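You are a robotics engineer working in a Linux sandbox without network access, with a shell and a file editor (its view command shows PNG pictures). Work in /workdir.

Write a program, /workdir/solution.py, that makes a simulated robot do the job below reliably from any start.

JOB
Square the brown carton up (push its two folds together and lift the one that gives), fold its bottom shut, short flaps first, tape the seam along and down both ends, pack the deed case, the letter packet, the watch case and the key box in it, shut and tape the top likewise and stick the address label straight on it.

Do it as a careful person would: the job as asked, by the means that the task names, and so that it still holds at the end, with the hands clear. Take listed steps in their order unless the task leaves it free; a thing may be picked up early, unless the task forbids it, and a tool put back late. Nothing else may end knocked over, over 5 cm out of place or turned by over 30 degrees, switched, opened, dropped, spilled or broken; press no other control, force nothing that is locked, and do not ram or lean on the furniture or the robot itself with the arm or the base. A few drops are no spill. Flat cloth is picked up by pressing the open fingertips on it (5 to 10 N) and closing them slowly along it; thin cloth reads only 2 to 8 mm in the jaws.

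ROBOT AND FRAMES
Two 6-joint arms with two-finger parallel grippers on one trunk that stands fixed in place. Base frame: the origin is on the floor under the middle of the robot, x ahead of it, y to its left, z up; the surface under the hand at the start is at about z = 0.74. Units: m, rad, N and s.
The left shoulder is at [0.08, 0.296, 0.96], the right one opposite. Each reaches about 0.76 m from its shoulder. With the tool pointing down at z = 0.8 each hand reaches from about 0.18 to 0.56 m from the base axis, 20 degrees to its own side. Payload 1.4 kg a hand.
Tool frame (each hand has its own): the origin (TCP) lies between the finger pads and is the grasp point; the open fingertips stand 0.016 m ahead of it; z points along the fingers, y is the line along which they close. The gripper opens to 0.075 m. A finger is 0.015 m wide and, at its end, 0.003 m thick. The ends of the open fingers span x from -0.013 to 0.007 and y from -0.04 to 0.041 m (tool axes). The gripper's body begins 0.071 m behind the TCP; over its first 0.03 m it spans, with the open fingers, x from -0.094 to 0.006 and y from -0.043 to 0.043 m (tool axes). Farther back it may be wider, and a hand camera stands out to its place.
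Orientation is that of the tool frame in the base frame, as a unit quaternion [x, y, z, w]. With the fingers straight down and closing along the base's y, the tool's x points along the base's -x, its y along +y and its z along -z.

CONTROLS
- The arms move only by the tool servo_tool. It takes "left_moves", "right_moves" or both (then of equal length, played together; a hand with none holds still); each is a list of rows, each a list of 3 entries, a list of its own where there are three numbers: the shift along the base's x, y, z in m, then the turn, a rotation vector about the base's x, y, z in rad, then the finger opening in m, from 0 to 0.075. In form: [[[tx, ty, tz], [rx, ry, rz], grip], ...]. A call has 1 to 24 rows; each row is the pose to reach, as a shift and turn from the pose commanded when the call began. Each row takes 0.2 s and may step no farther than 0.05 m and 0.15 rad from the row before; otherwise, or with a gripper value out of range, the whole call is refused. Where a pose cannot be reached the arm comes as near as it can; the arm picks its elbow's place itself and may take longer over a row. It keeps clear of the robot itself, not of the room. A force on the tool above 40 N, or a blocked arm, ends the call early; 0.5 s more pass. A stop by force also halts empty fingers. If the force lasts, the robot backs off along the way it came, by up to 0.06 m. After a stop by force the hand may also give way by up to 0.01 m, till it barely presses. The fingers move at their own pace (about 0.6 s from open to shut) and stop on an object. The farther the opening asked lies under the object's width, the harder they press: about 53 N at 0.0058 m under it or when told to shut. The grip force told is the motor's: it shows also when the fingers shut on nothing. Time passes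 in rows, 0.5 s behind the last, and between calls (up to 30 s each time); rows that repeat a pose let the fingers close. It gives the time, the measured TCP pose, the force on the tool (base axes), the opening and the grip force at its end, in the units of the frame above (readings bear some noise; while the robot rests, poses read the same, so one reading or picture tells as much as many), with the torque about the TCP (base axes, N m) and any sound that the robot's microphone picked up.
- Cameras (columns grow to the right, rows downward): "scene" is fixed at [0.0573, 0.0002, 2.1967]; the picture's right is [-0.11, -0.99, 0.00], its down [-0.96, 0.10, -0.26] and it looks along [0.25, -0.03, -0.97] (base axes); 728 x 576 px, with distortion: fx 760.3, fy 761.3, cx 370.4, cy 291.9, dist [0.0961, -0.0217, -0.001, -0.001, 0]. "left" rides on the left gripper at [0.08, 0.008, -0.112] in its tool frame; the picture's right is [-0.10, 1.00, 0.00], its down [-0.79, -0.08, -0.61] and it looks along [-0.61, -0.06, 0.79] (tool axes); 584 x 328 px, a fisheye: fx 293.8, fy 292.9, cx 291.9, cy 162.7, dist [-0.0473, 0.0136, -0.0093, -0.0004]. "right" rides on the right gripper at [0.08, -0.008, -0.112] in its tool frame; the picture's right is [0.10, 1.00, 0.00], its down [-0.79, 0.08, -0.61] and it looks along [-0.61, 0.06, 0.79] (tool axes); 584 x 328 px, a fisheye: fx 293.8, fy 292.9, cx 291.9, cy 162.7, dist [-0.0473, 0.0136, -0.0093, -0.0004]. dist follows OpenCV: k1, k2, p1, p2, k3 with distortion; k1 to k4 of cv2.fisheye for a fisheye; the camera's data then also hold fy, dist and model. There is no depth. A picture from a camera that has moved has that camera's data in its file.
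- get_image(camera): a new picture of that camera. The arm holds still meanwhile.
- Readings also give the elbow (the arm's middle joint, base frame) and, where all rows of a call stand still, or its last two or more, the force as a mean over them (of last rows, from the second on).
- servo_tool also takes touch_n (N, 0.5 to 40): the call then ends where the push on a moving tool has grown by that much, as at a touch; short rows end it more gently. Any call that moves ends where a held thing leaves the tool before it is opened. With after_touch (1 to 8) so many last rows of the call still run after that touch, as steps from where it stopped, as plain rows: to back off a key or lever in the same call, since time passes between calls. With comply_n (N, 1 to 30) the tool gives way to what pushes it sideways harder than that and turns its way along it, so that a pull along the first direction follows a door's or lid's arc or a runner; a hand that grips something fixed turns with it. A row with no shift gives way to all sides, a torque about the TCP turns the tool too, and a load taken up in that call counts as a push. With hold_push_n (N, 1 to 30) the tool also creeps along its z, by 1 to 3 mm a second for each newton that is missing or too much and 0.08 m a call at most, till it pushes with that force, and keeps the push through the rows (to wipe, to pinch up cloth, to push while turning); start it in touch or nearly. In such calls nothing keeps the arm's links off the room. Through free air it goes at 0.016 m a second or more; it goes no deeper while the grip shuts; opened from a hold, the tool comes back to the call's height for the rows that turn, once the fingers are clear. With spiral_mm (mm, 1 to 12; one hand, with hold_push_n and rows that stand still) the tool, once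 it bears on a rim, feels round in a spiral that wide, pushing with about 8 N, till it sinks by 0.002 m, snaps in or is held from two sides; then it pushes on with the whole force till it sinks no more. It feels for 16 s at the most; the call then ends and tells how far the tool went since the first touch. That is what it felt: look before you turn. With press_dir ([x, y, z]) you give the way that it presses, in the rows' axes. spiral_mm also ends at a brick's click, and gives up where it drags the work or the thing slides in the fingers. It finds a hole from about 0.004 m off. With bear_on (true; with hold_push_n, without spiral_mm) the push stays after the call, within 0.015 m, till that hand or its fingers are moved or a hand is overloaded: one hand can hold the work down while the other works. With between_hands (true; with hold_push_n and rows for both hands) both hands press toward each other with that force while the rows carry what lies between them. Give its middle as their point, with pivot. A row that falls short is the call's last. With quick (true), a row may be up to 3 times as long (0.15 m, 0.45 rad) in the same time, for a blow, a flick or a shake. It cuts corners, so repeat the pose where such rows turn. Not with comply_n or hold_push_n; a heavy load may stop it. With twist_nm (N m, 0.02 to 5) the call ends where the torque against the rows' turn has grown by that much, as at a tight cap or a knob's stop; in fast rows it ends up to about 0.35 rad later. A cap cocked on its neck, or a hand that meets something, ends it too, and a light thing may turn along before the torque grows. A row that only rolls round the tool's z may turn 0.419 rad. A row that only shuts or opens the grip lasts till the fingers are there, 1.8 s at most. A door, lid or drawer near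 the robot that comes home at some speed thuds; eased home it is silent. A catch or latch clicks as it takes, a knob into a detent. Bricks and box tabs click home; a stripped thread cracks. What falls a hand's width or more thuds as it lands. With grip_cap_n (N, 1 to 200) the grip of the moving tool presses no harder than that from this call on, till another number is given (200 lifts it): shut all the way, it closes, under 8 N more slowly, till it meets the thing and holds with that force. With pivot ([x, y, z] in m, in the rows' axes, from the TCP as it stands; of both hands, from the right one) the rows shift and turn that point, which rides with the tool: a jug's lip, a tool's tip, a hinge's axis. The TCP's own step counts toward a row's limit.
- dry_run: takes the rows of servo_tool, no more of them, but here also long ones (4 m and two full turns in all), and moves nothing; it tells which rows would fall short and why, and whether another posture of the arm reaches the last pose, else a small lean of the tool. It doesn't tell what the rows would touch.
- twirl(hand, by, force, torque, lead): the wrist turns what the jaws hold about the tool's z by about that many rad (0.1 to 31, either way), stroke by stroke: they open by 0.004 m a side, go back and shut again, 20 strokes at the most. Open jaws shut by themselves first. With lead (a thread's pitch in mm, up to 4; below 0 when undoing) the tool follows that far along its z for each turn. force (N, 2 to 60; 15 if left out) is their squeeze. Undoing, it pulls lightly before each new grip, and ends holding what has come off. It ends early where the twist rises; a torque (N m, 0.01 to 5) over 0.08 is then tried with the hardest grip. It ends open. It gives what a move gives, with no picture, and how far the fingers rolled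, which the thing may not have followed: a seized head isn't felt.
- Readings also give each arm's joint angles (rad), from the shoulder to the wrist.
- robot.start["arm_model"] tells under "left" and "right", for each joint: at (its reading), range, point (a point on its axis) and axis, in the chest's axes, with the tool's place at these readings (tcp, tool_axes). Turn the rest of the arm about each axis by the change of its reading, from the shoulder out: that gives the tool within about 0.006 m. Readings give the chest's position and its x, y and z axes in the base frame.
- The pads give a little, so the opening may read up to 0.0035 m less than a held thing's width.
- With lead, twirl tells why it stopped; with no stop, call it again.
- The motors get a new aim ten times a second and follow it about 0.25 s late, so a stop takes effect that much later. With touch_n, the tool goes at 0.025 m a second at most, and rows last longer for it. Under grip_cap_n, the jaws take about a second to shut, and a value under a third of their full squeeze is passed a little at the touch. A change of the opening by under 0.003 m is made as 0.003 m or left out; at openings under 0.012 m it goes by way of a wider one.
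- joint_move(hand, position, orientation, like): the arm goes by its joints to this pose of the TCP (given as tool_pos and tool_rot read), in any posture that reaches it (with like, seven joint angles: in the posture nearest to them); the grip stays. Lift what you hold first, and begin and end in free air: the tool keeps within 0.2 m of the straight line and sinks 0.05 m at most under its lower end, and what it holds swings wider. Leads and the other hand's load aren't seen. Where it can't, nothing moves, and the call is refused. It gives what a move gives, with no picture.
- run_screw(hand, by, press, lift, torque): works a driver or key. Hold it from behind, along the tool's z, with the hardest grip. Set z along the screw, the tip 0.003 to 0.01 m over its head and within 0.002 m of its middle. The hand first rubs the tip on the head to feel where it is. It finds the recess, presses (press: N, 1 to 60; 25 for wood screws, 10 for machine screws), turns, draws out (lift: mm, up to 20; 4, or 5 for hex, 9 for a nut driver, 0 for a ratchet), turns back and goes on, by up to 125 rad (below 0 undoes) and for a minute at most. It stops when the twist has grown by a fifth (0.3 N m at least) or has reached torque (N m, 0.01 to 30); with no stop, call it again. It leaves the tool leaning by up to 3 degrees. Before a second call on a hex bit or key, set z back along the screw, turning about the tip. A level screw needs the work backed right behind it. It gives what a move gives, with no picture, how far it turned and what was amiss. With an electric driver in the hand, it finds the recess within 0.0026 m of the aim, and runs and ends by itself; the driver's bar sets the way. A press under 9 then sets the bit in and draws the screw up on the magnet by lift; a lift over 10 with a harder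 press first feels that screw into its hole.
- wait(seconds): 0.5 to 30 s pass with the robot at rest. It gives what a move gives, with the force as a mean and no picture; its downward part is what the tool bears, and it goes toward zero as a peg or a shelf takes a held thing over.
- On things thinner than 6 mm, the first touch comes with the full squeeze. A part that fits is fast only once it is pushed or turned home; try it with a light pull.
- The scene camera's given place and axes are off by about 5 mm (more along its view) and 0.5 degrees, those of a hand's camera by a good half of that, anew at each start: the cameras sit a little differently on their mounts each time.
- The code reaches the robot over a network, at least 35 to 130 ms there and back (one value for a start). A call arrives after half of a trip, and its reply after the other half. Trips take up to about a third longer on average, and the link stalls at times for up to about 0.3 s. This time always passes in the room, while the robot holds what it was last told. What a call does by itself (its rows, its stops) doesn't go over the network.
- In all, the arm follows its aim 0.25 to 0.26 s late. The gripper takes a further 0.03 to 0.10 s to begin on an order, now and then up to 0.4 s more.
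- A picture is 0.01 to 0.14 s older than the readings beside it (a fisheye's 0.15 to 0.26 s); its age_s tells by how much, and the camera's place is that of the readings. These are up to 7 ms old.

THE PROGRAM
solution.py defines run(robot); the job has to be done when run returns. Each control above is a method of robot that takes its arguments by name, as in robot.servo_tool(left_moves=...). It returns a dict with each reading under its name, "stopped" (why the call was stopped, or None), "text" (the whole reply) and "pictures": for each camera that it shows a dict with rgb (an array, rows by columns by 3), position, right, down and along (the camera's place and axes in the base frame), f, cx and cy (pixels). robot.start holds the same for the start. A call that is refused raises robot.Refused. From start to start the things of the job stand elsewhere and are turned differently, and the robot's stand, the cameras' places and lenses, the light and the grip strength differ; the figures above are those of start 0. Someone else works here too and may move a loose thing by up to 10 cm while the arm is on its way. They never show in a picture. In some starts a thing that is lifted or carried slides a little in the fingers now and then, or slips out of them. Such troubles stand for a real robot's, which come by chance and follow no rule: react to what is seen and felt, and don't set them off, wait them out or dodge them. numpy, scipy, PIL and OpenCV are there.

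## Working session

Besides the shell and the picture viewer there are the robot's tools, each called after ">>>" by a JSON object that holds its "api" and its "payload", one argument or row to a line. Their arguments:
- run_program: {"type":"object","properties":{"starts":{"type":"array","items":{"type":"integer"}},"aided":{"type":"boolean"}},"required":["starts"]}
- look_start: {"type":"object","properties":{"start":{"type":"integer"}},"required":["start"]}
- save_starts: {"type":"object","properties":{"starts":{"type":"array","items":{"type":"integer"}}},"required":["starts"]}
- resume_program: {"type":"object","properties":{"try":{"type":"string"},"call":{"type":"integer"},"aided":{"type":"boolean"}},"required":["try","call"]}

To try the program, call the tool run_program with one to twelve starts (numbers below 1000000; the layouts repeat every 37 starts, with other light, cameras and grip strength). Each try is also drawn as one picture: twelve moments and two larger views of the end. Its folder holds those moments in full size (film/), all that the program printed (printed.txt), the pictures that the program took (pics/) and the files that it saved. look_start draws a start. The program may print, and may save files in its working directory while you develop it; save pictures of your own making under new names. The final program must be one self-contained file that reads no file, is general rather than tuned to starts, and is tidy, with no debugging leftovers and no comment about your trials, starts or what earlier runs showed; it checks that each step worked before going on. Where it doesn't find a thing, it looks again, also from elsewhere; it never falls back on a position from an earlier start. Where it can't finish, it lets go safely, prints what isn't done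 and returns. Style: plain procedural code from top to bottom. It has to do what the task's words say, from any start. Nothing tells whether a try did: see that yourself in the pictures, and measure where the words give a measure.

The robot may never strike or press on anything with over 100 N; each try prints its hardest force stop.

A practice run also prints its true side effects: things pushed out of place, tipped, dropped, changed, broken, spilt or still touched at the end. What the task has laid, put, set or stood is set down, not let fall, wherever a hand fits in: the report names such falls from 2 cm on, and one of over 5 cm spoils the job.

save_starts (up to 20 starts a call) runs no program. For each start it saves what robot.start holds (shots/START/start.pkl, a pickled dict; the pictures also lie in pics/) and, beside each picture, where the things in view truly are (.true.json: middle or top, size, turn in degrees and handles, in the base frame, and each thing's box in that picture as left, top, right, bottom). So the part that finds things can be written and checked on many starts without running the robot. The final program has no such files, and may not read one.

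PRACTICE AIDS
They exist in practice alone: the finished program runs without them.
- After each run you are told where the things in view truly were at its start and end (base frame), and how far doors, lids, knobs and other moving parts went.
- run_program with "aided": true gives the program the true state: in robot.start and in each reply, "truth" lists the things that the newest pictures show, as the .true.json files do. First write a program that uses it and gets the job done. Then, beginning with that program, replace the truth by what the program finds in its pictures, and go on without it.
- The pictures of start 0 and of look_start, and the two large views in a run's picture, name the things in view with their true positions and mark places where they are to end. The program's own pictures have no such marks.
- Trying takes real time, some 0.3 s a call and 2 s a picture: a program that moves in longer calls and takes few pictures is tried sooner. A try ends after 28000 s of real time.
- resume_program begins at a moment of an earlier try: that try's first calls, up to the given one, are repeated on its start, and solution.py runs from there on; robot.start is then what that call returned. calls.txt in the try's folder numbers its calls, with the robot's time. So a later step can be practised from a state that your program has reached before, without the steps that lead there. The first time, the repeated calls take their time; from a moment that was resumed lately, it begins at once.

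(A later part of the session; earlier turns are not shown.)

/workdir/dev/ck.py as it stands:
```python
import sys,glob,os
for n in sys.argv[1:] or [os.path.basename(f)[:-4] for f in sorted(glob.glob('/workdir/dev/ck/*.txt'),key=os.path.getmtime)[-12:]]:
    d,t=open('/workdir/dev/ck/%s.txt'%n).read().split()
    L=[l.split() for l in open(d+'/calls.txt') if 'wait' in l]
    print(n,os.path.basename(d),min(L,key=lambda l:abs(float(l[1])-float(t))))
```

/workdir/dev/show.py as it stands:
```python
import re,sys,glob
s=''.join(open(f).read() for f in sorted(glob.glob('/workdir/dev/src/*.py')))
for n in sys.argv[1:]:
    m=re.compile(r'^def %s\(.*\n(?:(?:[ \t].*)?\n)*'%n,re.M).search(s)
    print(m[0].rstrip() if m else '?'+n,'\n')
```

```bash
cd /workdir; for s in 202 205; do sed -n '/FLIP/,$p' runs/171_start$s/log.txt | cut -c1-170 | sed 's/  */ /g'; done
```

```text
FLIP (1, 0) flat
 find gun right [ 0.333 -0.578 0.424] 0.77 err (array([8., 0.]), 1)
 jaws 0.0218
 top t364 err [-0. -0. 8.] [-0. -1. -0.] w 0.0218 [-0.2, 0.6, -3.9] dir [ 0.262 -0.157 -0.952] grip-off [ 24. -12. -112.] tilt 106
 sw t367 err [ 8. -1. 28.] [-0. -6. -0.] w 0.0222 [1.5, -1.0, 6.1] dir [ 0. -0.137 -0.991] grip-off [ -5. -8. -110.] tilt 90
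 sw t372 err [27. 5. 42.] [ 8. -10. -3.] w 0.0445 [0.5, -0.1, 13.7] dir [-0.178 0.461 -0.869] grip-off [-20. 62. -91.] tilt 75
 STOP t374 row 6 (right hand): the held thing left the tool body:27 right_gun:1761 _:16 send:228 l [ 0. -2. -1.] F[0.9, 1.7, 0.5]<-[0.3, 1.1, 0.9] r* [-23. 1. -48.] F
 sw t374 err [0. 0. 0.] [0. 0. 0.] w 0.0261 [-0.5, -0.5, 0.3] dir [-0.87 0.493 0. ] grip-off [-56. 67. -67.] tilt 0
 !! a thing has slipped out of the right hand
 after t379 err [ 0. -0. -1.] [ 0. -0. -0.] w 0.0199 [-0.6, 0.5, -1.1] dir [-0.87 0.493 0. ] grip-off [ -4. 67. -152.] tilt 0
 JM t383 l [ 0. -0. -0.] [ 0. -0. -0.] 0.8s 0.0226
 JM t384 r [ 0. -1. -0.] [ 0. -1. -0.] 0.7s 0.0199
 find gun scene [ 0.387 -0.445 2.442] 0.87 err (array([-4., 5.]), 0)
FLIP (1, 0) flat
 find gun right [ 0.385 -0.455 2.47 ] 0.53 err (array([-6., -5.]), 2)
 WARN {('r', 'gun'): (-0.017, 10, 30)} right_gun:1755 nudge_gun:1721 swing_gun:1701 drag:1206 _:13
 find gun scene [ 0.355 -0.46 1.486] 0.92 err (array([0., 8.]), 0)
FLIP (1, 0.4) flat
 find gun right [ 0.355 -0.466 1.495] 0.90 err (array([0., 2.]), 1)
 jaws 0.0218
 top t423 err [-0. -1. 7.] [-0. -1. -0.] w 0.0218 [-1.0, -0.3, -3.4] dir [ 0.264 -0.159 -0.951] grip-off [ 26. -10. -113.] tilt 106
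 sw t426 err [ 9. -2. 31.] [-1. -6. -0.] w 0.0222 [1.7, 0.1, 7.8] dir [ 0. -0.147 -0.989] grip-off [ -4. -7. -112.] tilt 90
 sw t430 err [ 38. -13. 67.] [ -0. -16. -2.] w 0.041 [0.1, -1.7, 18.6] dir [-0.042 0.294 -0.955] grip-off [ -2. 45. -98.] tilt 86
 STOP t432 row 8 (right hand): the held thing left the tool body:27 right_gun:1761 _:16 send:228 l [ 0. -0. -0.] F[-0.4, -0.5, 0.2]<-[0.2, -1.1, -0.5] r* [-32. -0. -70
 sw t432 err [0. 0. 0.] [0. 0. 0.] w 0.0296 [-0.5, -0.5, 0.1] dir [-0.907 0.422 0. ] grip-off [-73. 53. -45.] tilt 0
 !! a thing has slipped out of the right hand
 after t437 err [ 0. 1. -1.] [-0. 0. -0.] w 0.0199 [-0.5, 1.4, -1.3] dir [-0.907 0.422 0. ] grip-off [ -26. 53. -133.] tilt 0
 JM t440 l [ 0. -0. -0.] [ 0. -0. -0.] 0.7s 0.0226
 JM t441 r [ 0. 1. -1.] [ 0. -0. -0.] 0.8s 0.0199
 find gun scene [ 0.362 -0.458 2.519] 0.85 err (array([-4., 6.]), -1)
FLIP (1, 0.4) flat
 find gun right [ 0.363 -0.468 2.538] 0.85 err (array([-3., -4.]), 0)
 jaws 0.0218
 STOP t460 row 4 (right hand): the held thing left the tool body:27 right_gun:1759 _:13 send:228 l [ 0. -0. -0.] F[0.0, 0.3, -0.1]<-[0.8, 0.3, -0.3] r* [ 0. -1. -32.]
 !! a thing has slipped out of the right hand
 after t464 err [ 1. 0. -1.] [ 0. 0. -0.] w 0.0199 [0.5, -0.5, -0.7] dir [0.856 0.518 0. ] grip-off [ 105. -77. -295.] tilt 0
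 JM t469 l [ 0. -0. -0.] [ 0. -0. -0.] 0.7s 0.0226
 JM t470 r [ 1. 2. -2.] [-0. 0. -0.] 0.8s 0.0199
 find gun scene [ 0.667 -0.594 0.391] 0.95 err None
FLIP (1, 0) flat
 find gun right [ 0.671 -0.612 0.391] 0.67 err (array([ 2., -11.]), 1)
 draw gun [ 0.671 -0.612 0.391] (array([-0.05 , 0.087, 0. ]), (0.85, 1.9))
 find gun scene [ 0.618 -0.515 0.366] 0.92 err None
FLIP (1, 0) flat
 find gun right None err False
 find gun scene [ 0.618 -0.516 0.363] 0.87 err (array([-2., 4.]), 1)
 jaws 0.0218
 top t514 err [0. 1. 2.] [ 0. -0. 0.] w 0.0218 [-0.4, -0.7, -4.4] dir [-0.18 -0.234 -0.955] grip-off [ -22. -26. -120.] tilt 104
 sw t517 err [ 3. -2. 9.] [-3. -3. -1.] w 0.0222 [-1.5, -0.9, 0.9] dir [-0.126 -0.513 -0.849] grip-off [ -14. -56. -107.] tilt 121
 sw t520 err [ 3. -1. 2.] [-1. -2. -0.] w 0.0218 [1.4, 0.6, -0.5] dir [-0.199 -0.881 -0.43 ] grip-off [-23. -99. -63.] tilt 154
 sw t524 err [ 1. -2. 1.] [-1. 0. 1.] w 0.0218 [1.4, 0.6, 0.2] dir [-0.21 -0.976 0.063] grip-off [ -24. -112. -2.] tilt 176
 end [ 0.55 -0.45 -1.6 ]
# END t527
FLIP (1, 0) flat
 find gun right [ 0.326 -0.456 0.709] 0.85 err (array([-1., 2.]), 1)
 jaws 0.0218
 top t268 err [1. 1. 7.] [-0. -1. -0.] w 0.0218 [0.9, 0.2, -3.5] dir [ 0.283 -0.168 -0.944] grip-off [ 32. -8. -111.] tilt 106
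 sw t272 err [ 8. 1. 29.] [ 1. -6. -1.] w 0.0221 [1.8, -0.6, 5.6] dir [ 0. -0.147 -0.989] grip-off [ -1. -7. -110.] tilt 90
 sw t275 err [39. -4. 65.] [ 3. -16. -3.] w 0.0388 [1.9, -0.2, 15.6] dir [-0.043 0.287 -0.957] grip-off [ 2. 42. -94.] tilt 85
 STOP t278 row 6 (right hand): the held thing left the tool body:27 right_gun:1761 _:16 send:228 l [-0. -0. -1.] F[0.0, -0.4, 0.0]<-[0.7, 0.1, 0.5] r* [-23. -0. -46.] 
 sw t278 err [0. 0. 0.] [0. 0. 0.] w 0.0298 [0.6, 0.5, 0.0] dir [-0.866 0.501 0. ] grip-off [-46. 58. -69.] tilt 0
 !! a thing has slipped out of the right hand
 after t282 err [0. 0. 0.] [-0. -0. -0.] w 0.02 [0.2, 0.4, -1.2] dir [-0.866 0.501 0. ] grip-off [ 7. 57. -154.] tilt 0
 JM t286 l [-0. 0. -0.] [-0. 0. -1.] 0.8s 0.0226
 JM t287 r [ 1. -1. -2.] [ 0. -0. -0.] 0.8s 0.02
 find gun scene [ 0.399 -0.353 2.432] 0.87 err (array([-3., 6.]), -1)
FLIP (1, 0) flat
 find gun right [ 0.396 -0.362 2.444] 0.89 err (array([-6., -3.]), 0)
 jaws 0.0218
 top t304 err [-1. 0. 6.] [-0. -1. 0.] w 0.0218 [0.1, -0.6, -3.9] dir [ 0.221 -0.273 -0.936] grip-off [ 30. -24. -111.] tilt 108
 sw t308 err [ 7. -2. 29.] [ 0. -7. -1.] w 0.022 [0.7, -0.6, 6.0] dir [ 0. -0.116 -0.993] grip-off [ 3. -7. -112.] tilt 93
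 sw t311 err [27. 3. 36.] [ 6. -13. -4.] w 0.0403 [2.4, -0.7, 7.3] dir [-0.137 0.537 -0.832] grip-off [ -8. 70. -86.] tilt 67
 STOP t314 row 9 (right hand): the held thing left the tool body:27 right_gun:1761 _:16 send:228 l [-0. 0. -1.] F[0.3, -0.2, -0.6]<-[0.3, -1.0, -1.2] r* [-29. 12. -75
 sw t314 err [0. 0. 0.] [0. 0. 0.] w 0.0311 [-1.0, 0.4, 0.4] dir [-0.653 0.758 0. ] grip-off [-42. 89. -40.] tilt 0
 !! a thing has slipped out of the right hand
 after t319 err [ 0. 0. -2.] [0. 0. 0.] w 0.02 [0.4, 0.4, -0.8] dir [-0.653 0.758 0. ] grip-off [ 2. 70. -126.] tilt 0
 JM t322 l [ 0. -0. 0.] [-0. -0. 0.] 0.7s 0.0226
 JM t323 r [ 2. -0. -2.] [-0. -0. -1.] 0.8s 0.02
 find gun scene [ 0.398 -0.326 2.086] 0.82 err (array([-1., 7.]), 0)
FLIP (1, 0.4) flat
 find gun right [ 0.394 -0.333 2.088] 0.94 err (array([-5., -0.]), 0)
 jaws 0.0218
 top t340 err [-0. 1. 7.] [-1. -1. -0.] w 0.0218 [0.2, -0.3, -3.3] dir [ 0.168 -0.251 -0.953] grip-off [ 20. -21. -112.] tilt 105
 sw t343 err [ 9. -2. 28.] [-0. -7. -0.] w 0.022 [1.1, -0.3, 4.8] dir [-0.042 -0.106 -0.993] grip-off [ -4. -4. -111.] tilt 90
 sw t347 err [30. 4. 37.] [ 7. -13. -4.] w 0.0396 [1.2, -1.7, 7.8] dir [-0.148 0.529 -0.836] grip-off [-11. 68. -85.] tilt 67
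 STOP t350 row 8 (right hand): the held thing left the tool body:27 right_gun:1761 _:16 send:228 l [-0. -0. 0.] F[-0.5, -0.1, -0.1]<-[0.8, 0.8, 0.2] r* [-29. 13. -74.
 sw t350 err [0. 0. 0.] [0. 0. 0.] w 0.0226 [0.7, -0.1, -1.1] dir [-0.718 0.696 0. ] grip-off [-42. 92. -42.] tilt 0
 !! a thing has slipped out of the right hand
 after t356 err [-0. -0. -1.] [0. 0. 0.] w 0.02 [-0.4, -0.7, -0.5] dir [-0.718 0.696 0. ] grip-off [ 2. 74. -129.] tilt 0
 JM t359 l [-0. 0. 0.] [-0. 0. 0.] 0.8s 0.0226
 JM t360 r [ 0. -2. 1.] [-0. -0. -0.] 0.7s 0.02
 find gun scene [ 0.398 -0.322 2.196] 0.86 err (array([-2., 7.]), 0)
FLIP (1, 0.4) flat
 find gun right [ 0.395 -0.33 2.196] 0.93 err (array([-5., -1.]), 0)
 jaws 0.0218
 top t377 err [-0. -0. 7.] [-0. -1. 0.] w 0.0218 [-1.5, -0.6, -3.3] dir [ 0.168 -0.242 -0.956] grip-off [ 22. -20. -112.] tilt 105
 sw t381 err [ 8. -2. 29.] [-0. -7. -0.] w 0.022 [0.0, -0.8, 5.6] dir [-0.053 -0.106 -0.993] grip-off [ -3. -5. -112.] tilt 90
 sw t384 err [30. 5. 39.] [ 7. -13. -4.] w 0.0389 [0.0, -0.1, 7.4] dir [-0.147 0.524 -0.839] grip-off [-10. 68. -88.] tilt 67
 STOP t387 row 9 (right hand): the held thing left the tool body:27 right_gun:1761 _:16 send:228 l [-0. 0. 0.] F[0.9, -0.4, -0.5]<-[0.4, -0.8, -0.6] r* [-30. 12. -74
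 sw t387 err [0. 0. 0.] [0. 0. 0.] w 0.0286 [-1.2, -0.2, -0.6] dir [-0.723 0.691 0. ] grip-off [-41. 87. -41.] tilt 0
 !! a thing has slipped out of the right hand
 after t392 err [ 2. 2. -0.] [ 0. -0. 0.] w 0.02 [-0.5, -0.5, -1.5] dir [-0.723 0.691 0. ] grip-off [ 1. 66. -129.] tilt 0
 JM t396 l [-0. 0. 0.] [-0. 0. 0.] 0.8s 0.0226
 JM t396 r [-2. 0. -2.] [-0. -0. -1.] 0.8s 0.02
 find gun scene [ 0.397 -0.33 2.195] 0.87 err (array([-2., 6.]), 0)
FLIP (1, 0) flat
 find gun right [ 0.394 -0.338 2.197] 0.93 err (array([-5., -2.]), 0)
 jaws 0.0218
 top t414 err [0. 0. 7.] [-0. -1. 0.] w 0.0218 [-0.6, 0.1, -3.1] dir [ 0.168 -0.251 -0.953] grip-off [ 23. -22. -113.] tilt 105
 sw t417 err [ 9. -1. 30.] [ 0. -7. -1.] w 0.022 [0.2, -0.6, 5.0] dir [-0.031 -0.105 -0.994] grip-off [ -1. -5. -113.] tilt 90
 sw t420 err [34. 2. 46.] [ 6. -15. -4.] w 0.037 [0.0, 0.1, 9.9] dir [-0.136 0.513 -0.848] grip-off [-11. 67. -92.] tilt 69
 STOP t423 row 8 (right hand): the held thing left the tool body:27 right_gun:1761 _:16 send:228 l [-0. 0. 0.] F[0.2, -0.1, -0.5]<-[0.2, -0.4, 0.1] r* [-29. 11. -74.
 sw t423 err [0. 0. 0.] [0. 0. 0.] w 0.0253 [1.6, -0.2, -0.4] dir [-0.707 0.707 0. ] grip-off [-37. 81. -41.] tilt 0
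 !! a thing has slipped out of the right hand
 after t428 err [0. 0. 1.] [ 0. -0. 0.] w 0.02 [-0.2, -0.9, -0.8] dir [-0.707 0.707 0. ] grip-off [ 7. 62. -130.] tilt 0
 JM t432 l [-1. -0. -0.] [-1. -0. -0.] 0.8s 0.0226
 JM t432 r [ 2. -1. 2.] [-0. -0. 0.] 0.8s 0.02
 find gun scene [ 0.401 -0.335 2.178] 0.85 err (array([-2., 7.]), 0)
FLIP (1, 0) flat
 find gun right [ 0.397 -0.343 2.179] 0.92 err (array([-6., -1.]), 0)
 jaws 0.0218
 top t450 err [1. 1. 6.] [-0. -1. 0.] w 0.0218 [0.7, -0.3, -3.0] dir [ 0.251 -0.271 -0.929] grip-off [ 34. -25. -111.] tilt 110
 sw t453 err [ 9. -3. 30.] [ 0. -7. -1.] w 0.022 [-0.1, 0.2, 4.0] dir [ 0.042 -0.127 -0.991] grip-off [ 9. -8. -113.] tilt 95
 sw t457 err [39. -2. 57.] [ 4. -18. -4.] w 0.0365 [0.3, -1.7, 9.8] dir [ 0.073 0.387 -0.919] grip-off [ 18. 53. -98.] tilt 82
 STOP t460 row 11 (right hand): the arm was blocked body:27 right_gun:1761 _:16 send:228 l [-1. 0. -0.] F[0.1, 0.5, 0.5]<-[0.0, -0.1, 0.1] r* [ 63. -12. 17.] F[-0.4, 
 sw t460 err [0. 0. 0.] [0. 0. 0.] w 0.0427 [-0.4, 0.0, -0.4] dir [-0.316 0.947 0.063] grip-off [ 28. 58. -122.] tilt 4
 !! stopped in row 11 (right hand): the arm was blocked; the commanded pose is now the measured one
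 after t464 err [ -7. 2. -13.] [-0. 3. 1.] w 0.0292 [0.1, -0.2, -0.4] dir [-0.338 0.941 0. ] grip-off [ 138. 29. -179.] tilt 0
# END t464
```

```bash
cd /workdir; python3 dev/show.py right_gun righting; cat /tmp/flip.py; cat runs/171_start205/solution.py | tail -50
```

```text
def right_gun():
    """Takes the upturned gun by the end of its handle and turns it over its nose, or else gives it more room."""
    holds = [(1, 0.4), (1, 0), (0, 0.7)]
    free = [hold for hold in holds if gun_room(spot_of("gun"), gun_grip(*hold, -0.12)) > 0.005]
    choices = [(gun_grip(*hold, -0.12), righting(end, *hold), end)
               for hold, end in itertools.product(free, landing_spots())]
    choices = [choice for choice in choices if room("right", choice[1], 0.06, ["gun"]) > 0.01]
    if not choices:
        return nudge_gun([gun_grip(*hold, -0.12) for hold in holds[:2]])
    grip, poses, end = min(choices, key=lambda choice: wrist_work(choice[0], choice[1][0]))
    take_gun(grip)
    travel({"right": shifted(poses[0], 0.03 * Z)}, 0.7)
    move({"right": poses[:1]}, 0.01)
    carry_nothing("right")
    move({"right": poses[1:]}, 0.012, grip_cap_n=15)
    leave_gun(end, 0.1 * Z) 

def righting(spot, flipped, slant):
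    """Poses in which the upturned gun stands on its nose and then swivels in the fingers down to a spot."""
    return [(placed(rot(up * Y) @ [-0.274, 0, 0.029] + [0.154, -0.017, 0], spot),
             yawed(spot[2]) @ gun_grip(1 - flipped, np.interp(up, [0, 1.35], [0.6, 1.8 - slant]), 0)[1])
            for up in np.linspace(1.35, 0, 7)] 

import sys; sys.path.insert(0,'/workdir/dev')
from dv import *
def gun_truth(tag):
    out=None
    for c in ('scene',R):
        J.look(c); out={t['name']:t for t in J.STATE['robot'].last.get('truth') or []}.get('red tape gun') or out
    p,A=J.true_pose(R); a=J.ARM[R]['aim']
    s=''
    if out: c,h=np.array(out['centre']),np.array(out['handles'][0]); d=J.unit(c-h); s='dir %s grip-off %s tilt %s'%(d,((c-p)*1000).round(),out['tilt'])
    print('  ',tag,now(),'err',((p-a[0])*1000).round(),deg(J.rotvec(A@a[1].T)).round(),'w',J.STATE['reply']['right_gripper_width'],J.STATE['reply']['right_force'],s)
@wrapper('move')
def _(f,ways,*a,**k):
    if k.get('grip_cap_n')!=15: return f(ways,*a,**k)
    gun_truth('top'); w=ways[R]
    for part in (w[:2],w[2:4],w[4:]):
        try: f({R:part},*a,**k)
        finally: gun_truth('sw')
import sys; sys.path.insert(0,'/workdir/dev')
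from dv import *
def gun_truth(tag):
    out=None
    for c in ('scene',R):
        J.look(c); out={t['name']:t for t in J.STATE['robot'].last.get('truth') or []}.get('red tape gun') or out
    p,A=J.true_pose(R); a=J.ARM[R]['aim']
    s=''
    if out: c,h=np.array(out['centre']),np.array(out['handles'][0]); d=J.unit(c-h); s='dir %s grip-off %s tilt %s'%(d,((c-p)*1000).round(),out['tilt'])
    print('  ',tag,now(),'err',((p-a[0])*1000).round(),deg(J.rotvec(A@a[1].T)).round(),'w',J.STATE['reply']['right_gripper_width'],J.STATE['reply']['right_force'],s)
@wrapper('move')
def _(f,ways,*a,**k):
    if k.get('grip_cap_n')!=15: return f(ways,*a,**k)
    gun_truth('top'); w=ways[R]
    for part in (w[:2],w[2:4],w[4:]):
        try: f({R:part},*a,**k)
        finally: gun_truth('sw')
HOLD=[None]
@wrapper('wrist_work')
def _(f,grip,pose): return f(grip,pose)+3*np.abs(grip[1]-J.gun_grip(*HOLD[0],0)[1]).max()*10
@wrapper('leave_gun')
def _(f,s,a): print('  end',s); f(s,a)
def body():
    steps('look_round','square_up'); J.withdraw(J.HANDS); J.park(); mark('171_%s_free'%J.STATE['tag'][-3:])
    for hold in [(1,0),(1,0),(1,.4),(1,.4),(1,0),(1,0)]:
        HOLD[0]=hold; J.park(); J.locate('gun'); print('FLIP',hold,J.STATE["gun's lie"])
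        try: J.right_gun() if J.STATE["gun's lie"] in('flat','upturned') else J.lean_gun()
        except J.Trouble as e: print('  !!',e); J.withdraw([R]); gun_truth('after'); J.lay_gun_down()
def run(robot): session(robot,None,body)
```

```bash
cd /workdir; cat dev/src/g_tape.py | sed -n 1,330p
```

```text
# ---------------------------------------------------------------- the tape gun
# Its axes as it lies on the table: x from the handle to the nose, z up; the origin is under its middle.

ROLLER = np.array([0.142, -0.049, 0.027])
RING = np.array([(0.033 + 0.034 * np.cos(a), 0.009 + 0.034 * np.sin(a), 0.057) for a in np.arange(36) * np.pi / 18])
GUN_BALLS = np.array([(x, -0.017, 0.029, 0.019) for x in (-0.14, -0.11, -0.08)]
                     + [(0.033 + 0.03 * np.cos(a), 0.007 + 0.03 * np.sin(a), 0.031, 0.03) for a in np.arange(6) * 1.047]
                     + [(0.095, -0.03, 0.031, 0.028), (0.128, -0.036, 0.031, 0.028)])


def gun_grip(flipped, slant, along):
    """The tool's pose on the handle, in the gun's axes."""
    return np.array([along, -0.017, 0.029]), rot([0, -slant, 0]) @ yawed(np.pi * flipped) @ DOWN


TAPING_GRIP = (1, 0.2, -0.038)
CARRYING_GRIPS = [gun_grip(flipped, slant, 0.035 * slant - 0.065)
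                  for flipped, slant in ((0, 0.4), (0, 0.2), (0, 0), (0, 0.6), (1, 0.2), (1, -0.1), (1, -0.4))]


def on_gun(place, axes, grip, push=(0, 0, 0)):
    return place + axes @ grip[0], axes @ grip[1], np.asarray(push, float)


def at_gun(spot, grip, above=0.0):
    return on_gun(placed(above * Z, spot), yawed(spot[2]), grip)


def carry_gun(grip):
    """Tells the right arm what it holds."""
    def seen(points):
        return (as_it_lies(points) - grip[0]) @ grip[1]

    STATE["gun's grip"] = grip
    ARM["right"].update({"weight": [(seen(np.array([0.022, 0.004, 0.032])), -4.5 * Z)], "point": seen(ROLLER),
                         "held balls": np.column_stack([seen(GUN_BALLS[:, :3]), GUN_BALLS[:, 3]])})


def gun_poses(spot, grip):
    """From where the hand's camera sees the lying gun, down to the grip."""
    pose = at_gun(spot, grip)
    return [shifted(pose, 0.12 * Z + 0.035 * (pose[1] + yawed(spot[2])) @ X), shifted(pose, 0.07 * Z), pose]


def take_gun(grip):
    """Picks the gun up."""
    flat = STATE["gun's lie"] == "flat"
    set_opening(["right"], 0.06 if flat else 0.07)
    travel({"right": gun_poses(spot_of("gun"), grip)[0]})
    expect("right", "gun")
    poses = gun_poses(spot_of("gun"), grip)
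    move({"right": poses[1:]}, 0.02)
    set_opening(["right"], 0)
    if not -0.006 < opening_of("right") - np.ptp(as_it_lies(HANDLE)[:, 1]) < (0.004 if flat else 0.018):
        raise Trouble("the gun's handle is not between the fingers")
    STATE["gun's last spot"] = THINGS.pop("gun")["spot"]
    STATE.setdefault("gun's home", STATE["gun's last spot"])
    carry_gun(grip)
    move({"right": [shifted(poses[2], 0.06 * Z)]}, 0.02)


def leave_gun(spot, away):
    """Lets go of the gun, which is to lie flat at a spot, and moves the hand away."""
    pose = ARM["right"]["aim"][:2]
    carry_nothing("right")
    play({"right": [pose]})
    set_opening(["right"], 0.06, grip_cap_n=200)
    move({"right": [shifted(pose, away)]})
    STATE["gun's lie"] = "flat"
    note_gun(spot)


def put_gun(spot):
    grip = STATE["gun's grip"]
    travel({"right": at_gun(spot, grip, 0.06)}, 0.8)
    move({"right": [at_gun(spot, grip, 0.012)]}, 0.02)
    move({"right": [at_gun(spot, grip)]}, 0.004)
    leave_gun(spot, 0.1 * Z)


def grip_as_seen():
    """How the gun truly lies in the grip for taping, by the dark ring on its roll."""
    pause()
    _, slant, along = TAPING_GRIP
    view, tool = look("right"), true_pose("right")

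    def model(numbers):
        place, axes = gun_grip(1, *numbers[:2])
        return [(camera_pose(view), tool[0] + (RING - place - [0, *numbers[2:]]) @ axes @ tool[1].T)]

    red, _, light = cv2.split(view["colour"])
    ring = (cv2.morphologyEx(light, cv2.MORPH_BLACKHAT, np.ones((7, 7))) > 0.45) & (cv2.blur(red, (9, 9)) > 0.4)
    rays = view["rays"][ring & near(view, view["rays"], model([slant, along, 0, 0])[0][1].mean(0), 0.055)]
    if len(rays) < 200:
        raise Trouble("the gun's roll does not show in the hand")
    numbers, misses, _ = fit_outlines([(view, rays)], model, [slant, along, 0, 0], [0.04, 0.02, 0.005, 0.005],
                                      (30, 16, 8, 4, 2))
    STATE["fit"] = numbers, (abs(misses[0]) < 2.5).mean(), len(rays)
    if (abs(misses[0]) < 2.5).mean() < 0.5 or abs(numbers[0] - slant) > 0.15 or abs(numbers[3]) > 0.012:
        raise Trouble("the gun lies askew in the hand")
    place, axes = gun_grip(1, *numbers[:2])
    return place + numbers[3] * Z, axes


def rolling(rim, grip, along, above, lean, push):
    """The tool pose that has the roller's middle at a place over the seam, the handle leaning to the left."""
    axes = rim[1] @ rot([-lean, 0, 0]) @ np.column_stack([-Z, -Y, -X])
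    return on_gun(rim[0] + rim[1] @ [0, along, above] - axes @ ROLLER, axes, grip, rim[1] @ push)


def roll(top, places, sideways=False):
    """Takes the roller through places (along, above, lean, push). Returns the top's frame, shifted to make up for
    what the roller ends off its aim: across the seam, or else along its push."""
    poses = [rolling(top, STATE["gun's grip"], *place) for place in places]
    move({"right": poses}, 0.006)
    way = top[1] @ X if sideways else unit(poses[-1][2])
    if abs(lag_of("right", way)) > 0.022:
        raise Trouble("the roller does not run as it should")
    return top[0] + lag_of("right", way) * way * (1 if sideways else -1), top[1]


def start_strip(top):
    """Rolls up the right end wall. The tape takes only near the wall's middle, and is heard when it does."""
    for across in (0, -0.016, 0.016):
        STATE["tape heard"] = False
        seam = top[0] + across * top[1] @ X, top[1]
        wall = roll(seam, [(-0.16, -0.03, 0, 0 * Y), (-0.16, -0.052, 0, 0 * Y), (-0.148, -0.052, 0, 0 * Y)],
                    sideways=True)
        wall = roll(wall, [(-0.135, -0.052, 0, force * Y) for force in (0, 3, 7)])
        wall = roll(wall, [(-0.135, -0.052, 0, 7 * Y), (-0.135, -0.014, 0, 7 * Y)])
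        if np.linalg.norm(grip_as_seen()[0] - STATE["gun's grip"][0]) > 0.008:
            raise Trouble("the gun has slid in the fingers")
        if STATE["tape heard"]:
            return seam[0] + top[1] @ ((wall[0] - seam[0]) @ top[1] * Y), top[1]
    raise Trouble("the tape does not take on the end wall")


def lay_strip(top):
    """Lays a strip up the right end wall and along the seam. The left hand holds the flaps till the tape does."""
    move({"left": [astride_seam(top, -22 * Z)]})
    over_edge = [(-0.135, -0.008, 0, 4 * Y), (-0.137, 0.004, 0, 0 * Y), (-0.135, 0.026, 0.1, 0 * Z),
                 (-0.103, 0.026, 0.1, 0 * Z)]
    try:
        seam = roll(start_strip(top), over_edge + [(-0.103, 0.012, 0.1, push) for push in (-2 * Z, Y - 9 * Z)])
        STATE["tape heard"] = False
        seam = roll(seam, [(-0.012, 0.012, 0.1, Y - 9 * Z)])
        if not STATE["tape heard"]:
            raise Trouble("the tape does not run along the seam")
        move({"left": [astride_seam(top, 0 * Z, 0.015), astride_seam(top, 0 * Z, 0.04, 0.1)]}, 0.015)
        STATE["seam held"] = False
        park(["left"])
        roll(seam, [(0.105, 0.012, 0.1, Y - 9 * Z)])
    finally:
        pose = ARM["right"]["aim"]
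        move({"right": [shifted(pose, 0.02 * Z - 0.003 * Y), shifted(pose, 0.05 * Z - 0.115 * Y)]}, 0.015)


def gun_room(spot, grip, ignore=("gun",)):
    return room("right", gun_poses(spot, grip), 0.06, ignore)


def lay_gun_down():
    """Puts the gun back where it was taken from, if it is in the hand."""
    if ARM["right"]["weight"]:
        put_gun(STATE["gun's last spot"])


def carrying_choice(*spots):
    """The room that the best grip for carrying the gun leaves at some spots, and that grip."""
    return max(((min(0.02, *(gun_room(spot, grip) for spot in spots)), grip) for grip in CARRYING_GRIPS),
               key=lambda choice: choice[0])


def swung(spot, by):
    """The gun's spot after a turn about its roll."""
    return spot + (yawed(spot[2]) - yawed(spot[2] + by)) @ X * 0.045 + by * Z


def swing_gun(end):
    """Pushes the gun's handle round till it points as at a spot. Tells whether there was a way."""
    start = spot_of("gun")
    by = end[2] - start[2]

    def at(turn, gap, above):
        point = placed(np.array([-lever, np.sign(by) * gap - 0.017, above]), swung(start, turn))
        return tip_pose(point, yawed(heading_of("right", point)) @ rot(-tilt * Y) @ DOWN)

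    for lever, tilt in itertools.product((0.115, 0.08), (0.2, 0.5, 0.8, -0.15)):
        pushing = [at(turn, 0.02, 0.022) for turn in np.linspace(0, by, 5)]
        way = [at(0, 0.05, 0.08), at(0, 0.05, 0.022), *pushing, at(by, 0.035, 0.08)]
        safe = within_table(placed(-0.06 * by * Y, start)) > min(0.08, within_table(start))
        if safe and min(room("right", way[:2], 0, ()), room("right", way, 0, ["gun"])) > 0:
            drag({"right": way}, 0)
            return True
    return False


def nudge_gun(grips):
    """Swings or drags the gun toward a spot that leaves room for one of some grips."""
    def gain(end):
        free = min(0.015, max([-0.01] + [gun_room(end, grip) for grip in grips]),
                   clearance("gun", end, boxes_but("gun")) + 0.01)
        return free - 0.05 * gun_off(end, [0.45, -0.37, 1.2])

    middle = placed(-0.04 * X, spot_of("gun"))
    set_opening(["right"], OPEN)
    if look_from("right", [(out, middle[1], 1.05) for out in (0.8 * middle[0], 0.4, 0.33)], middle, raised=0.1):
        expect("right", "gun")
    start = spot_of("gun")
    ends = [swung(start, by) for by in (-0.9, -0.5, 0.5, 0.9)]
    ends += [start + length * yawed(heading) @ X for length in (0.05, 0.1) for heading in np.arange(12) * np.pi / 6]
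    for end in sorted(ends, key=gain, reverse=True):
        if draw_to("right", "gun", end) if end[2] == start[2] else swing_gun(end):
            return
    raise Trouble("the gun lies out of reach")


def righting(spot, flipped, slant):
    """Poses in which the upturned gun stands on its nose and then swivels in the fingers down to a spot."""
    return [(placed(rot(up * Y) @ [-0.274, 0, 0.029] + [0.154, -0.017, 0], spot),
             yawed(spot[2]) @ gun_grip(1 - flipped, np.interp(up, [0, 1.35], [0.6, 1.8 - slant]), 0)[1])
            for up in np.linspace(1.35, 0, 7)]


def landing_spots():
    """Spots where there is room for the gun to be turned onto its plate and to be taken again."""
    spots = np.array(list(itertools.product((0.45, 0.5, 0.55, 0.4), (-0.4, -0.35, -0.45, -0.3, -0.5),
                                            np.arange(-1.6, 1.7, 0.4))))
    return [spot for spot in spots if within_table(placed(ROLL, spot)).min() > 0.03
            and min(box_gap(placed(GUN_BALLS[:, :3], spot), GUN_BALLS[:, 3], box) for box in boxes_but("gun")) > 0.025
            and carrying_choice(spot)[0] > 0.015]


def wrist_work(grip, pose):
    """How far the joints go from a grip on the lying gun to a pose."""
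    return np.linalg.norm(joints_for("right", at_gun(spot_of("gun"), grip)) - joints_for("right", pose))


def right_gun():
    """Takes the upturned gun by the end of its handle and turns it over its nose, or else gives it more room."""
    holds = [(1, 0.4), (1, 0), (0, 0.7)]
    free = [hold for hold in holds if gun_room(spot_of("gun"), gun_grip(*hold, -0.12)) > 0.005]
    choices = [(gun_grip(*hold, -0.12), righting(end, *hold), end)
               for hold, end in itertools.product(free, landing_spots())]
    choices = [choice for choice in choices if room("right", choice[1], 0.06, ["gun"]) > 0.01]
    if not choices:
        return nudge_gun([gun_grip(*hold, -0.12) for hold in holds[:2]])
    grip, poses, end = min(choices, key=lambda choice: wrist_work(choice[0], choice[1][0]))
    take_gun(grip)
    travel({"right": shifted(poses[0], 0.03 * Z)}, 0.7)
    move({"right": poses[:1]}, 0.01)
    carry_nothing("right")
    move({"right": poses[1:]}, 0.012, grip_cap_n=15)
    leave_gun(end, 0.1 * Z)


def lean_gun():
    """Leans the gun that stands on its edge over till it sinks onto its plate, or else gives it more room."""
    side = np.sign(LIES[STATE["gun's lie"]][0])
    lean, edge = rot(-0.8 * side * X), (0.021 * side - 0.017) * Y
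    x, y, z = as_it_lies(HANDLE.mean(0))
    grips = [(np.array([x, y, np.clip(z, 0.024, 0.036)]), axes) for _, axes in CARRYING_GRIPS]
    free = [grip for grip in grips if gun_room(spot_of("gun"), grip) > -0.005]
    origin = edge - lean @ edge + [0, -0.075 * side, 0.004]
    choices = [(grip, on_gun(placed(origin, end), yawed(end[2]) @ lean, grip), end)
               for grip, end in itertools.product(free, landing_spots())]
    choices = [(grip, pose, end) for grip, pose, end in choices if room("right", [pose], 0.06, ["gun"]) > 0.02
               and reach_margin("right", shifted(pose, 0.02 * Z - 0.06 * pose[1] @ Z)) > 0]
    if not choices:
        return nudge_gun(grips)
    grip, pose, end = min(choices, key=lambda choice: wrist_work(*choice[:2]))
    take_gun(grip)
    travel({"right": shifted(pose, 0.05 * Z)}, 0.7)
    move({"right": [pose]}, 0.008)
    leave_gun(end, 0.02 * Z - 0.06 * pose[1] @ Z)


def shift_gun(end):
    """Carries the flat gun to a spot or, failing that, to its stand, or else gives it more room."""
    for goal in (end, STATE["gun's stand"]):
        freedom, grip = carrying_choice(spot_of("gun"), goal)
        if freedom > -0.003:
            take_gun(grip)
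            return put_gun(goal)
    nudge_gun([grip for grip in CARRYING_GRIPS if gun_room(STATE["gun's stand"], grip) > -0.003])


def gun_off(spot, other):
    off = spot - other
    return apart(np.r_[off[:2], wrap(off[2])], 0)


def move_gun(end, free=HANDS):
    """Brings the gun to a spot, by as many moves as it takes from the way that it lies."""
    for _ in range(7):
        lay_gun_down()
        park(free)
        locate("gun", free)
        if STATE["gun's lie"] == "upturned":
            right_gun()
        elif STATE["gun's lie"] != "flat":
            lean_gun()
        elif gun_off(spot_of("gun"), end) > 0.025:
            shift_gun(end)
        else:
            return
    raise Trouble("the gun does not lie where it was put")


def hold_seam(height):
    locate_carton(tube(height))
    top = top_of(height)
    set_opening(["left"], 0.05)
    travel({"left": astride_seam(top, 0 * Z, 0.04, 0.1)})
    expect_carton()
    move({"left": [astride_seam(top, 0 * Z, 0.01), astride_seam(top, -10 * Z)]}, 0.01)
    STATE["seam held"] = True


def strip_lies(height):
    """Whether tape shows along the seam and on the right end wall."""
    def along_seam(camera):
        return share_of(look(camera), "tape", *top_of(height), (0.008, 0.09)) > 0.6

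    park()
    locate_carton(tube(height))
    seen = along_seam("scene")
    return tape_on_end(0, height - 0.025) and (seen or along_seam("right"))
```

```bash
cd /workdir; grep -n "FLIP\|top \|sw \|end \|!!\|after" runs/171_start205/log.txt | cut -c1-220 | tail -45; echo; grep -n "FLIP\|top \|sw \|end \|!!\|after" runs/171_start202/log.txt | cut -c1-220 | tail -40
```

```text
24:  !! t92 <lambda> the deed case is not rightly between the fingers put_aside:2091 take_good:1969
33:  !! t114 <lambda> a thing has slipped out of the right hand put_aside:2092 put_on_table:1985 travel:401 send:240
46:  end [ 0.325 -0.46   0.7  ]
58:FLIP (1, 0) flat
61:   top t268 err [1. 1. 7.] [-0. -1. -0.] w 0.0218 [0.9, 0.2, -3.5] dir [ 0.283 -0.168 -0.944] grip-off [  32.   -8. -111.] tilt 106
62:   sw t272 err [ 8.  1. 29.] [ 1. -6. -1.] w 0.0221 [1.8, -0.6, 5.6] dir [ 0.    -0.147 -0.989] grip-off [  -1.   -7. -110.] tilt 90
63:   sw t275 err [39. -4. 65.] [  3. -16.  -3.] w 0.0388 [1.9, -0.2, 15.6] dir [-0.043  0.287 -0.957] grip-off [  2.  42. -94.] tilt 85
65:   sw t278 err [0. 0. 0.] [0. 0. 0.] w 0.0298 [0.6, 0.5, 0.0] dir [-0.866  0.501  0.   ] grip-off [-46.  58. -69.] tilt 0
66:  !! a thing has slipped out of the right hand
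67:   after t282 err [0. 0. 0.] [-0. -0. -0.] w 0.02 [0.2, 0.4, -1.2] dir [-0.866  0.501  0.   ] grip-off [   7.   57. -154.] tilt 0
71:FLIP (1, 0) flat
74:   top t304 err [-1.  0.  6.] [-0. -1.  0.] w 0.0218 [0.1, -0.6, -3.9] dir [ 0.221 -0.273 -0.936] grip-off [  30.  -24. -111.] tilt 108
75:   sw t308 err [ 7. -2. 29.] [ 0. -7. -1.] w 0.022 [0.7, -0.6, 6.0] dir [ 0.    -0.116 -0.993] grip-off [   3.   -7. -112.] tilt 93
76:   sw t311 err [27.  3. 36.] [  6. -13.  -4.] w 0.0403 [2.4, -0.7, 7.3] dir [-0.137  0.537 -0.832] grip-off [ -8.  70. -86.] tilt 67
78:   sw t314 err [0. 0. 0.] [0. 0. 0.] w 0.0311 [-1.0, 0.4, 0.4] dir [-0.653  0.758  0.   ] grip-off [-42.  89. -40.] tilt 0
79:  !! a thing has slipped out of the right hand
80:   after t319 err [ 0.  0. -2.] [0. 0. 0.] w 0.02 [0.4, 0.4, -0.8] dir [-0.653  0.758  0.   ] grip-off [   2.   70. -126.] tilt 0
84:FLIP (1, 0.4) flat
87:   top t340 err [-0.  1.  7.] [-1. -1. -0.] w 0.0218 [0.2, -0.3, -3.3] dir [ 0.168 -0.251 -0.953] grip-off [  20.  -21. -112.] tilt 105
88:   sw t343 err [ 9. -2. 28.] [-0. -7. -0.] w 0.022 [1.1, -0.3, 4.8] dir [-0.042 -0.106 -0.993] grip-off [  -4.   -4. -111.] tilt 90
89:   sw t347 err [30.  4. 37.] [  7. -13.  -4.] w 0.0396 [1.2, -1.7, 7.8] dir [-0.148  0.529 -0.836] grip-off [-11.  68. -85.] tilt 67
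91:   sw t350 err [0. 0. 0.] [0. 0. 0.] w 0.0226 [0.7, -0.1, -1.1] dir [-0.718  0.696  0.   ] grip-off [-42.  92. -42.] tilt 0
92:  !! a thing has slipped out of the right hand
93:   after t356 err [-0. -0. -1.] [0. 0. 0.] w 0.02 [-0.4, -0.7, -0.5] dir [-0.718  0.696  0.   ] grip-off [   2.   74. -129.] tilt 0
97:FLIP (1, 0.4) flat
100:   top t377 err [-0. -0.  7.] [-0. -1.  0.] w 0.0218 [-1.5, -0.6, -3.3] dir [ 0.168 -0.242 -0.956] grip-off [  22.  -20. -112.] tilt 105
101:   sw t381 err [ 8. -2. 29.] [-0. -7. -0.] w 0.022 [0.0, -0.8, 5.6] dir [-0.053 -0.106 -0.993] grip-off [  -3.   -5. -112.] tilt 90
102:   sw t384 err [30.  5. 39.] [  7. -13.  -4.] w 0.0389 [0.0, -0.1, 7.4] dir [-0.147  0.524 -0.839] grip-off [-10.  68. -88.] tilt 67
104:   sw t387 err [0. 0. 0.] [0. 0. 0.] w 0.0286 [-1.2, -0.2, -0.6] dir [-0.723  0.691  0.   ] grip-off [-41.  87. -41.] tilt 0
105:  !! a thing has slipped out of the right hand
106:   after t392 err [ 2.  2. -0.] [ 0. -0.  0.] w 0.02 [-0.5, -0.5, -1.5] dir [-0.723  0.691  0.   ] grip-off [   1.   66. -129.] tilt 0
110:FLIP (1, 0) flat
113:   top t414 err [0. 0. 7.] [-0. -1.  0.] w 0.0218 [-0.6, 0.1, -3.1] dir [ 0.168 -0.251 -0.953] grip-off [  23.  -22. -113.] tilt 105
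114:   sw t417 err [ 9. -1. 30.] [ 0. -7. -1.] w 0.022 [0.2, -0.6, 5.0] dir [-0.031 -0.105 -0.994] grip-off [  -1.   -5. -113.] tilt 90
115:   sw t420 err [34.  2. 46.] [  6. -15.  -4.] w 0.037 [0.0, 0.1, 9.9] dir [-0.136  0.513 -0.848] grip-off [-11.  67. -92.] tilt 69
117:   sw t423 err [0. 0. 0.] [0. 0. 0.] w 0.0253 [1.6, -0.2, -0.4] dir [-0.707  0.707  0.   ] grip-off [-37.  81. -41.] tilt 0
118:  !! a thing has slipped out of the right hand
119:   after t428 err [0. 0. 1.] [ 0. -0.  0.] w 0.02 [-0.2, -0.9, -0.8] dir [-0.707  0.707  0.   ] grip-off [   7.   62. -130.] tilt 0
123:FLIP (1, 0) flat
126:   top t450 err [1. 1. 6.] [-0. -1.  0.] w 0.0218 [0.7, -0.3, -3.0] dir [ 0.251 -0.271 -0.929] grip-off [  34.  -25. -111.] tilt 110
127:   sw t453 err [ 9. -3. 30.] [ 0. -7. -1.] w 0.022 [-0.1, 0.2, 4.0] dir [ 0.042 -0.127 -0.991] grip-off [   9.   -8. -113.] tilt 95
128:   sw t457 err [39. -2. 57.] [  4. -18.  -4.] w 0.0365 [0.3, -1.7, 9.8] dir [ 0.073  0.387 -0.919] grip-off [ 18.  53. -98.] tilt 82
130:   sw t460 err [0. 0. 0.] [0. 0. 0.] w 0.0427 [-0.4, 0.0, -0.4] dir [-0.316  0.947  0.063] grip-off [  28.   58. -122.] tilt 4
131:  !! stopped in row 11 (right hand): the arm was blocked; the commanded pose is now the measured one
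132:   after t464 err [ -7.   2. -13.] [-0.  3.  1.] w 0.0292 [0.1, -0.2, -0.4] dir [-0.338  0.941  0.   ] grip-off [ 138.   29. -179.] tilt 0

26:  !! t92 <lambda> a thing has slipped out of the right hand put_aside:2092 put_on_table:1985 travel:401 send:240
32:  !! t108 <lambda> the deed case has been moved put_aside:2091 take_good:1959 expect:1003
43:  !! t150 <lambda> the deed case has been moved put_aside:2091 take_good:1959 expect:1003
46:  !! t162 <lambda> the deed case has been moved put_aside:2091 take_good:1959 expect:1003
49:  !! t179 <lambda> the deed case has been moved put_aside:2091 take_good:1959 expect:1003
58:  end [ 0.325 -0.585  0.4  ]
77:FLIP (1, 0) flat
80:   top t364 err [-0. -0.  8.] [-0. -1. -0.] w 0.0218 [-0.2, 0.6, -3.9] dir [ 0.262 -0.157 -0.952] grip-off [  24.  -12. -112.] tilt 106
81:   sw t367 err [ 8. -1. 28.] [-0. -6. -0.] w 0.0222 [1.5, -1.0, 6.1] dir [ 0.    -0.137 -0.991] grip-off [  -5.   -8. -110.] tilt 90
82:   sw t372 err [27.  5. 42.] [  8. -10.  -3.] w 0.0445 [0.5, -0.1, 13.7] dir [-0.178  0.461 -0.869] grip-off [-20.  62. -91.] tilt 75
84:   sw t374 err [0. 0. 0.] [0. 0. 0.] w 0.0261 [-0.5, -0.5, 0.3] dir [-0.87   0.493  0.   ] grip-off [-56.  67. -67.] tilt 0
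85:  !! a thing has slipped out of the right hand
86:   after t379 err [ 0. -0. -1.] [ 0. -0. -0.] w 0.0199 [-0.6, 0.5, -1.1] dir [-0.87   0.493  0.   ] grip-off [  -4.   67. -152.] tilt 0
90:FLIP (1, 0) flat
94:FLIP (1, 0.4) flat
97:   top t423 err [-0. -1.  7.] [-0. -1. -0.] w 0.0218 [-1.0, -0.3, -3.4] dir [ 0.264 -0.159 -0.951] grip-off [  26.  -10. -113.] tilt 106
98:   sw t426 err [ 9. -2. 31.] [-1. -6. -0.] w 0.0222 [1.7, 0.1, 7.8] dir [ 0.    -0.147 -0.989] grip-off [  -4.   -7. -112.] tilt 90
99:   sw t430 err [ 38. -13.  67.] [ -0. -16.  -2.] w 0.041 [0.1, -1.7, 18.6] dir [-0.042  0.294 -0.955] grip-off [ -2.  45. -98.] tilt 86
101:   sw t432 err [0. 0. 0.] [0. 0. 0.] w 0.0296 [-0.5, -0.5, 0.1] dir [-0.907  0.422  0.   ] grip-off [-73.  53. -45.] tilt 0
102:  !! a thing has slipped out of the right hand
103:   after t437 err [ 0.  1. -1.] [-0.  0. -0.] w 0.0199 [-0.5, 1.4, -1.3] dir [-0.907  0.422  0.   ] grip-off [ -26.   53. -133.] tilt 0
107:FLIP (1, 0.4) flat
111:  !! a thing has slipped out of the right hand
112:   after t464 err [ 1.  0. -1.] [ 0.  0. -0.] w 0.0199 [0.5, -0.5, -0.7] dir [0.856 0.518 0.   ] grip-off [ 105.  -77. -295.] tilt 0
116:FLIP (1, 0) flat
120:FLIP (1, 0) flat
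124:   top t514 err [0. 1. 2.] [ 0. -0.  0.] w 0.0218 [-0.4, -0.7, -4.4] dir [-0.18  -0.234 -0.955] grip-off [ -22.  -26. -120.] tilt 104
125:   sw t517 err [ 3. -2.  9.] [-3. -3. -1.] w 0.0222 [-1.5, -0.9, 0.9] dir [-0.126 -0.513 -0.849] grip-off [ -14.  -56. -107.] tilt 121
126:   sw t520 err [ 3. -1.  2.] [-1. -2. -0.] w 0.0218 [1.4, 0.6, -0.5] dir [-0.199 -0.881 -0.43 ] grip-off [-23. -99. -63.] tilt 154
127:   sw t524 err [ 1. -2.  1.] [-1.  0.  1.] w 0.0218 [1.4, 0.6, 0.2] dir [-0.21  -0.976  0.063] grip-off [ -24. -112.   -2.] tilt 176
128:  end [ 0.55 -0.45 -1.6 ]
```

```bash
cd /workdir; python3 dev/show.py within_table move carry_nothing; python3 dev/ck.py 171_205_free;  python3 dev/ck.py 171_202_free; sed -n 1,200p dev/dv.py | grep -n "def session" -A32
```

```text
def within_table(points):
    """How far points lie inside the table's edges."""
    low, high = STATE["table edges"]
    return np.minimum(points[..., :2] - low, high - points[..., :2]).min(-1) 

def move(ways, step=0.03, turn=0.12, **options):
    """Goes in straight lines through the given poses, the hands in step."""
    play(lines(ways, step, turn), **options) 

def carry_nothing(hand):
    ARM[hand].update({"good": None, "weight": [], "point": TIP, "held balls": np.zeros((0, 4))}) 

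171_205_free 171_start205 ['172', '247.7', 's', 'wait']
171_202_free 171_start202 ['227', '341.5', 's', 'wait']
```

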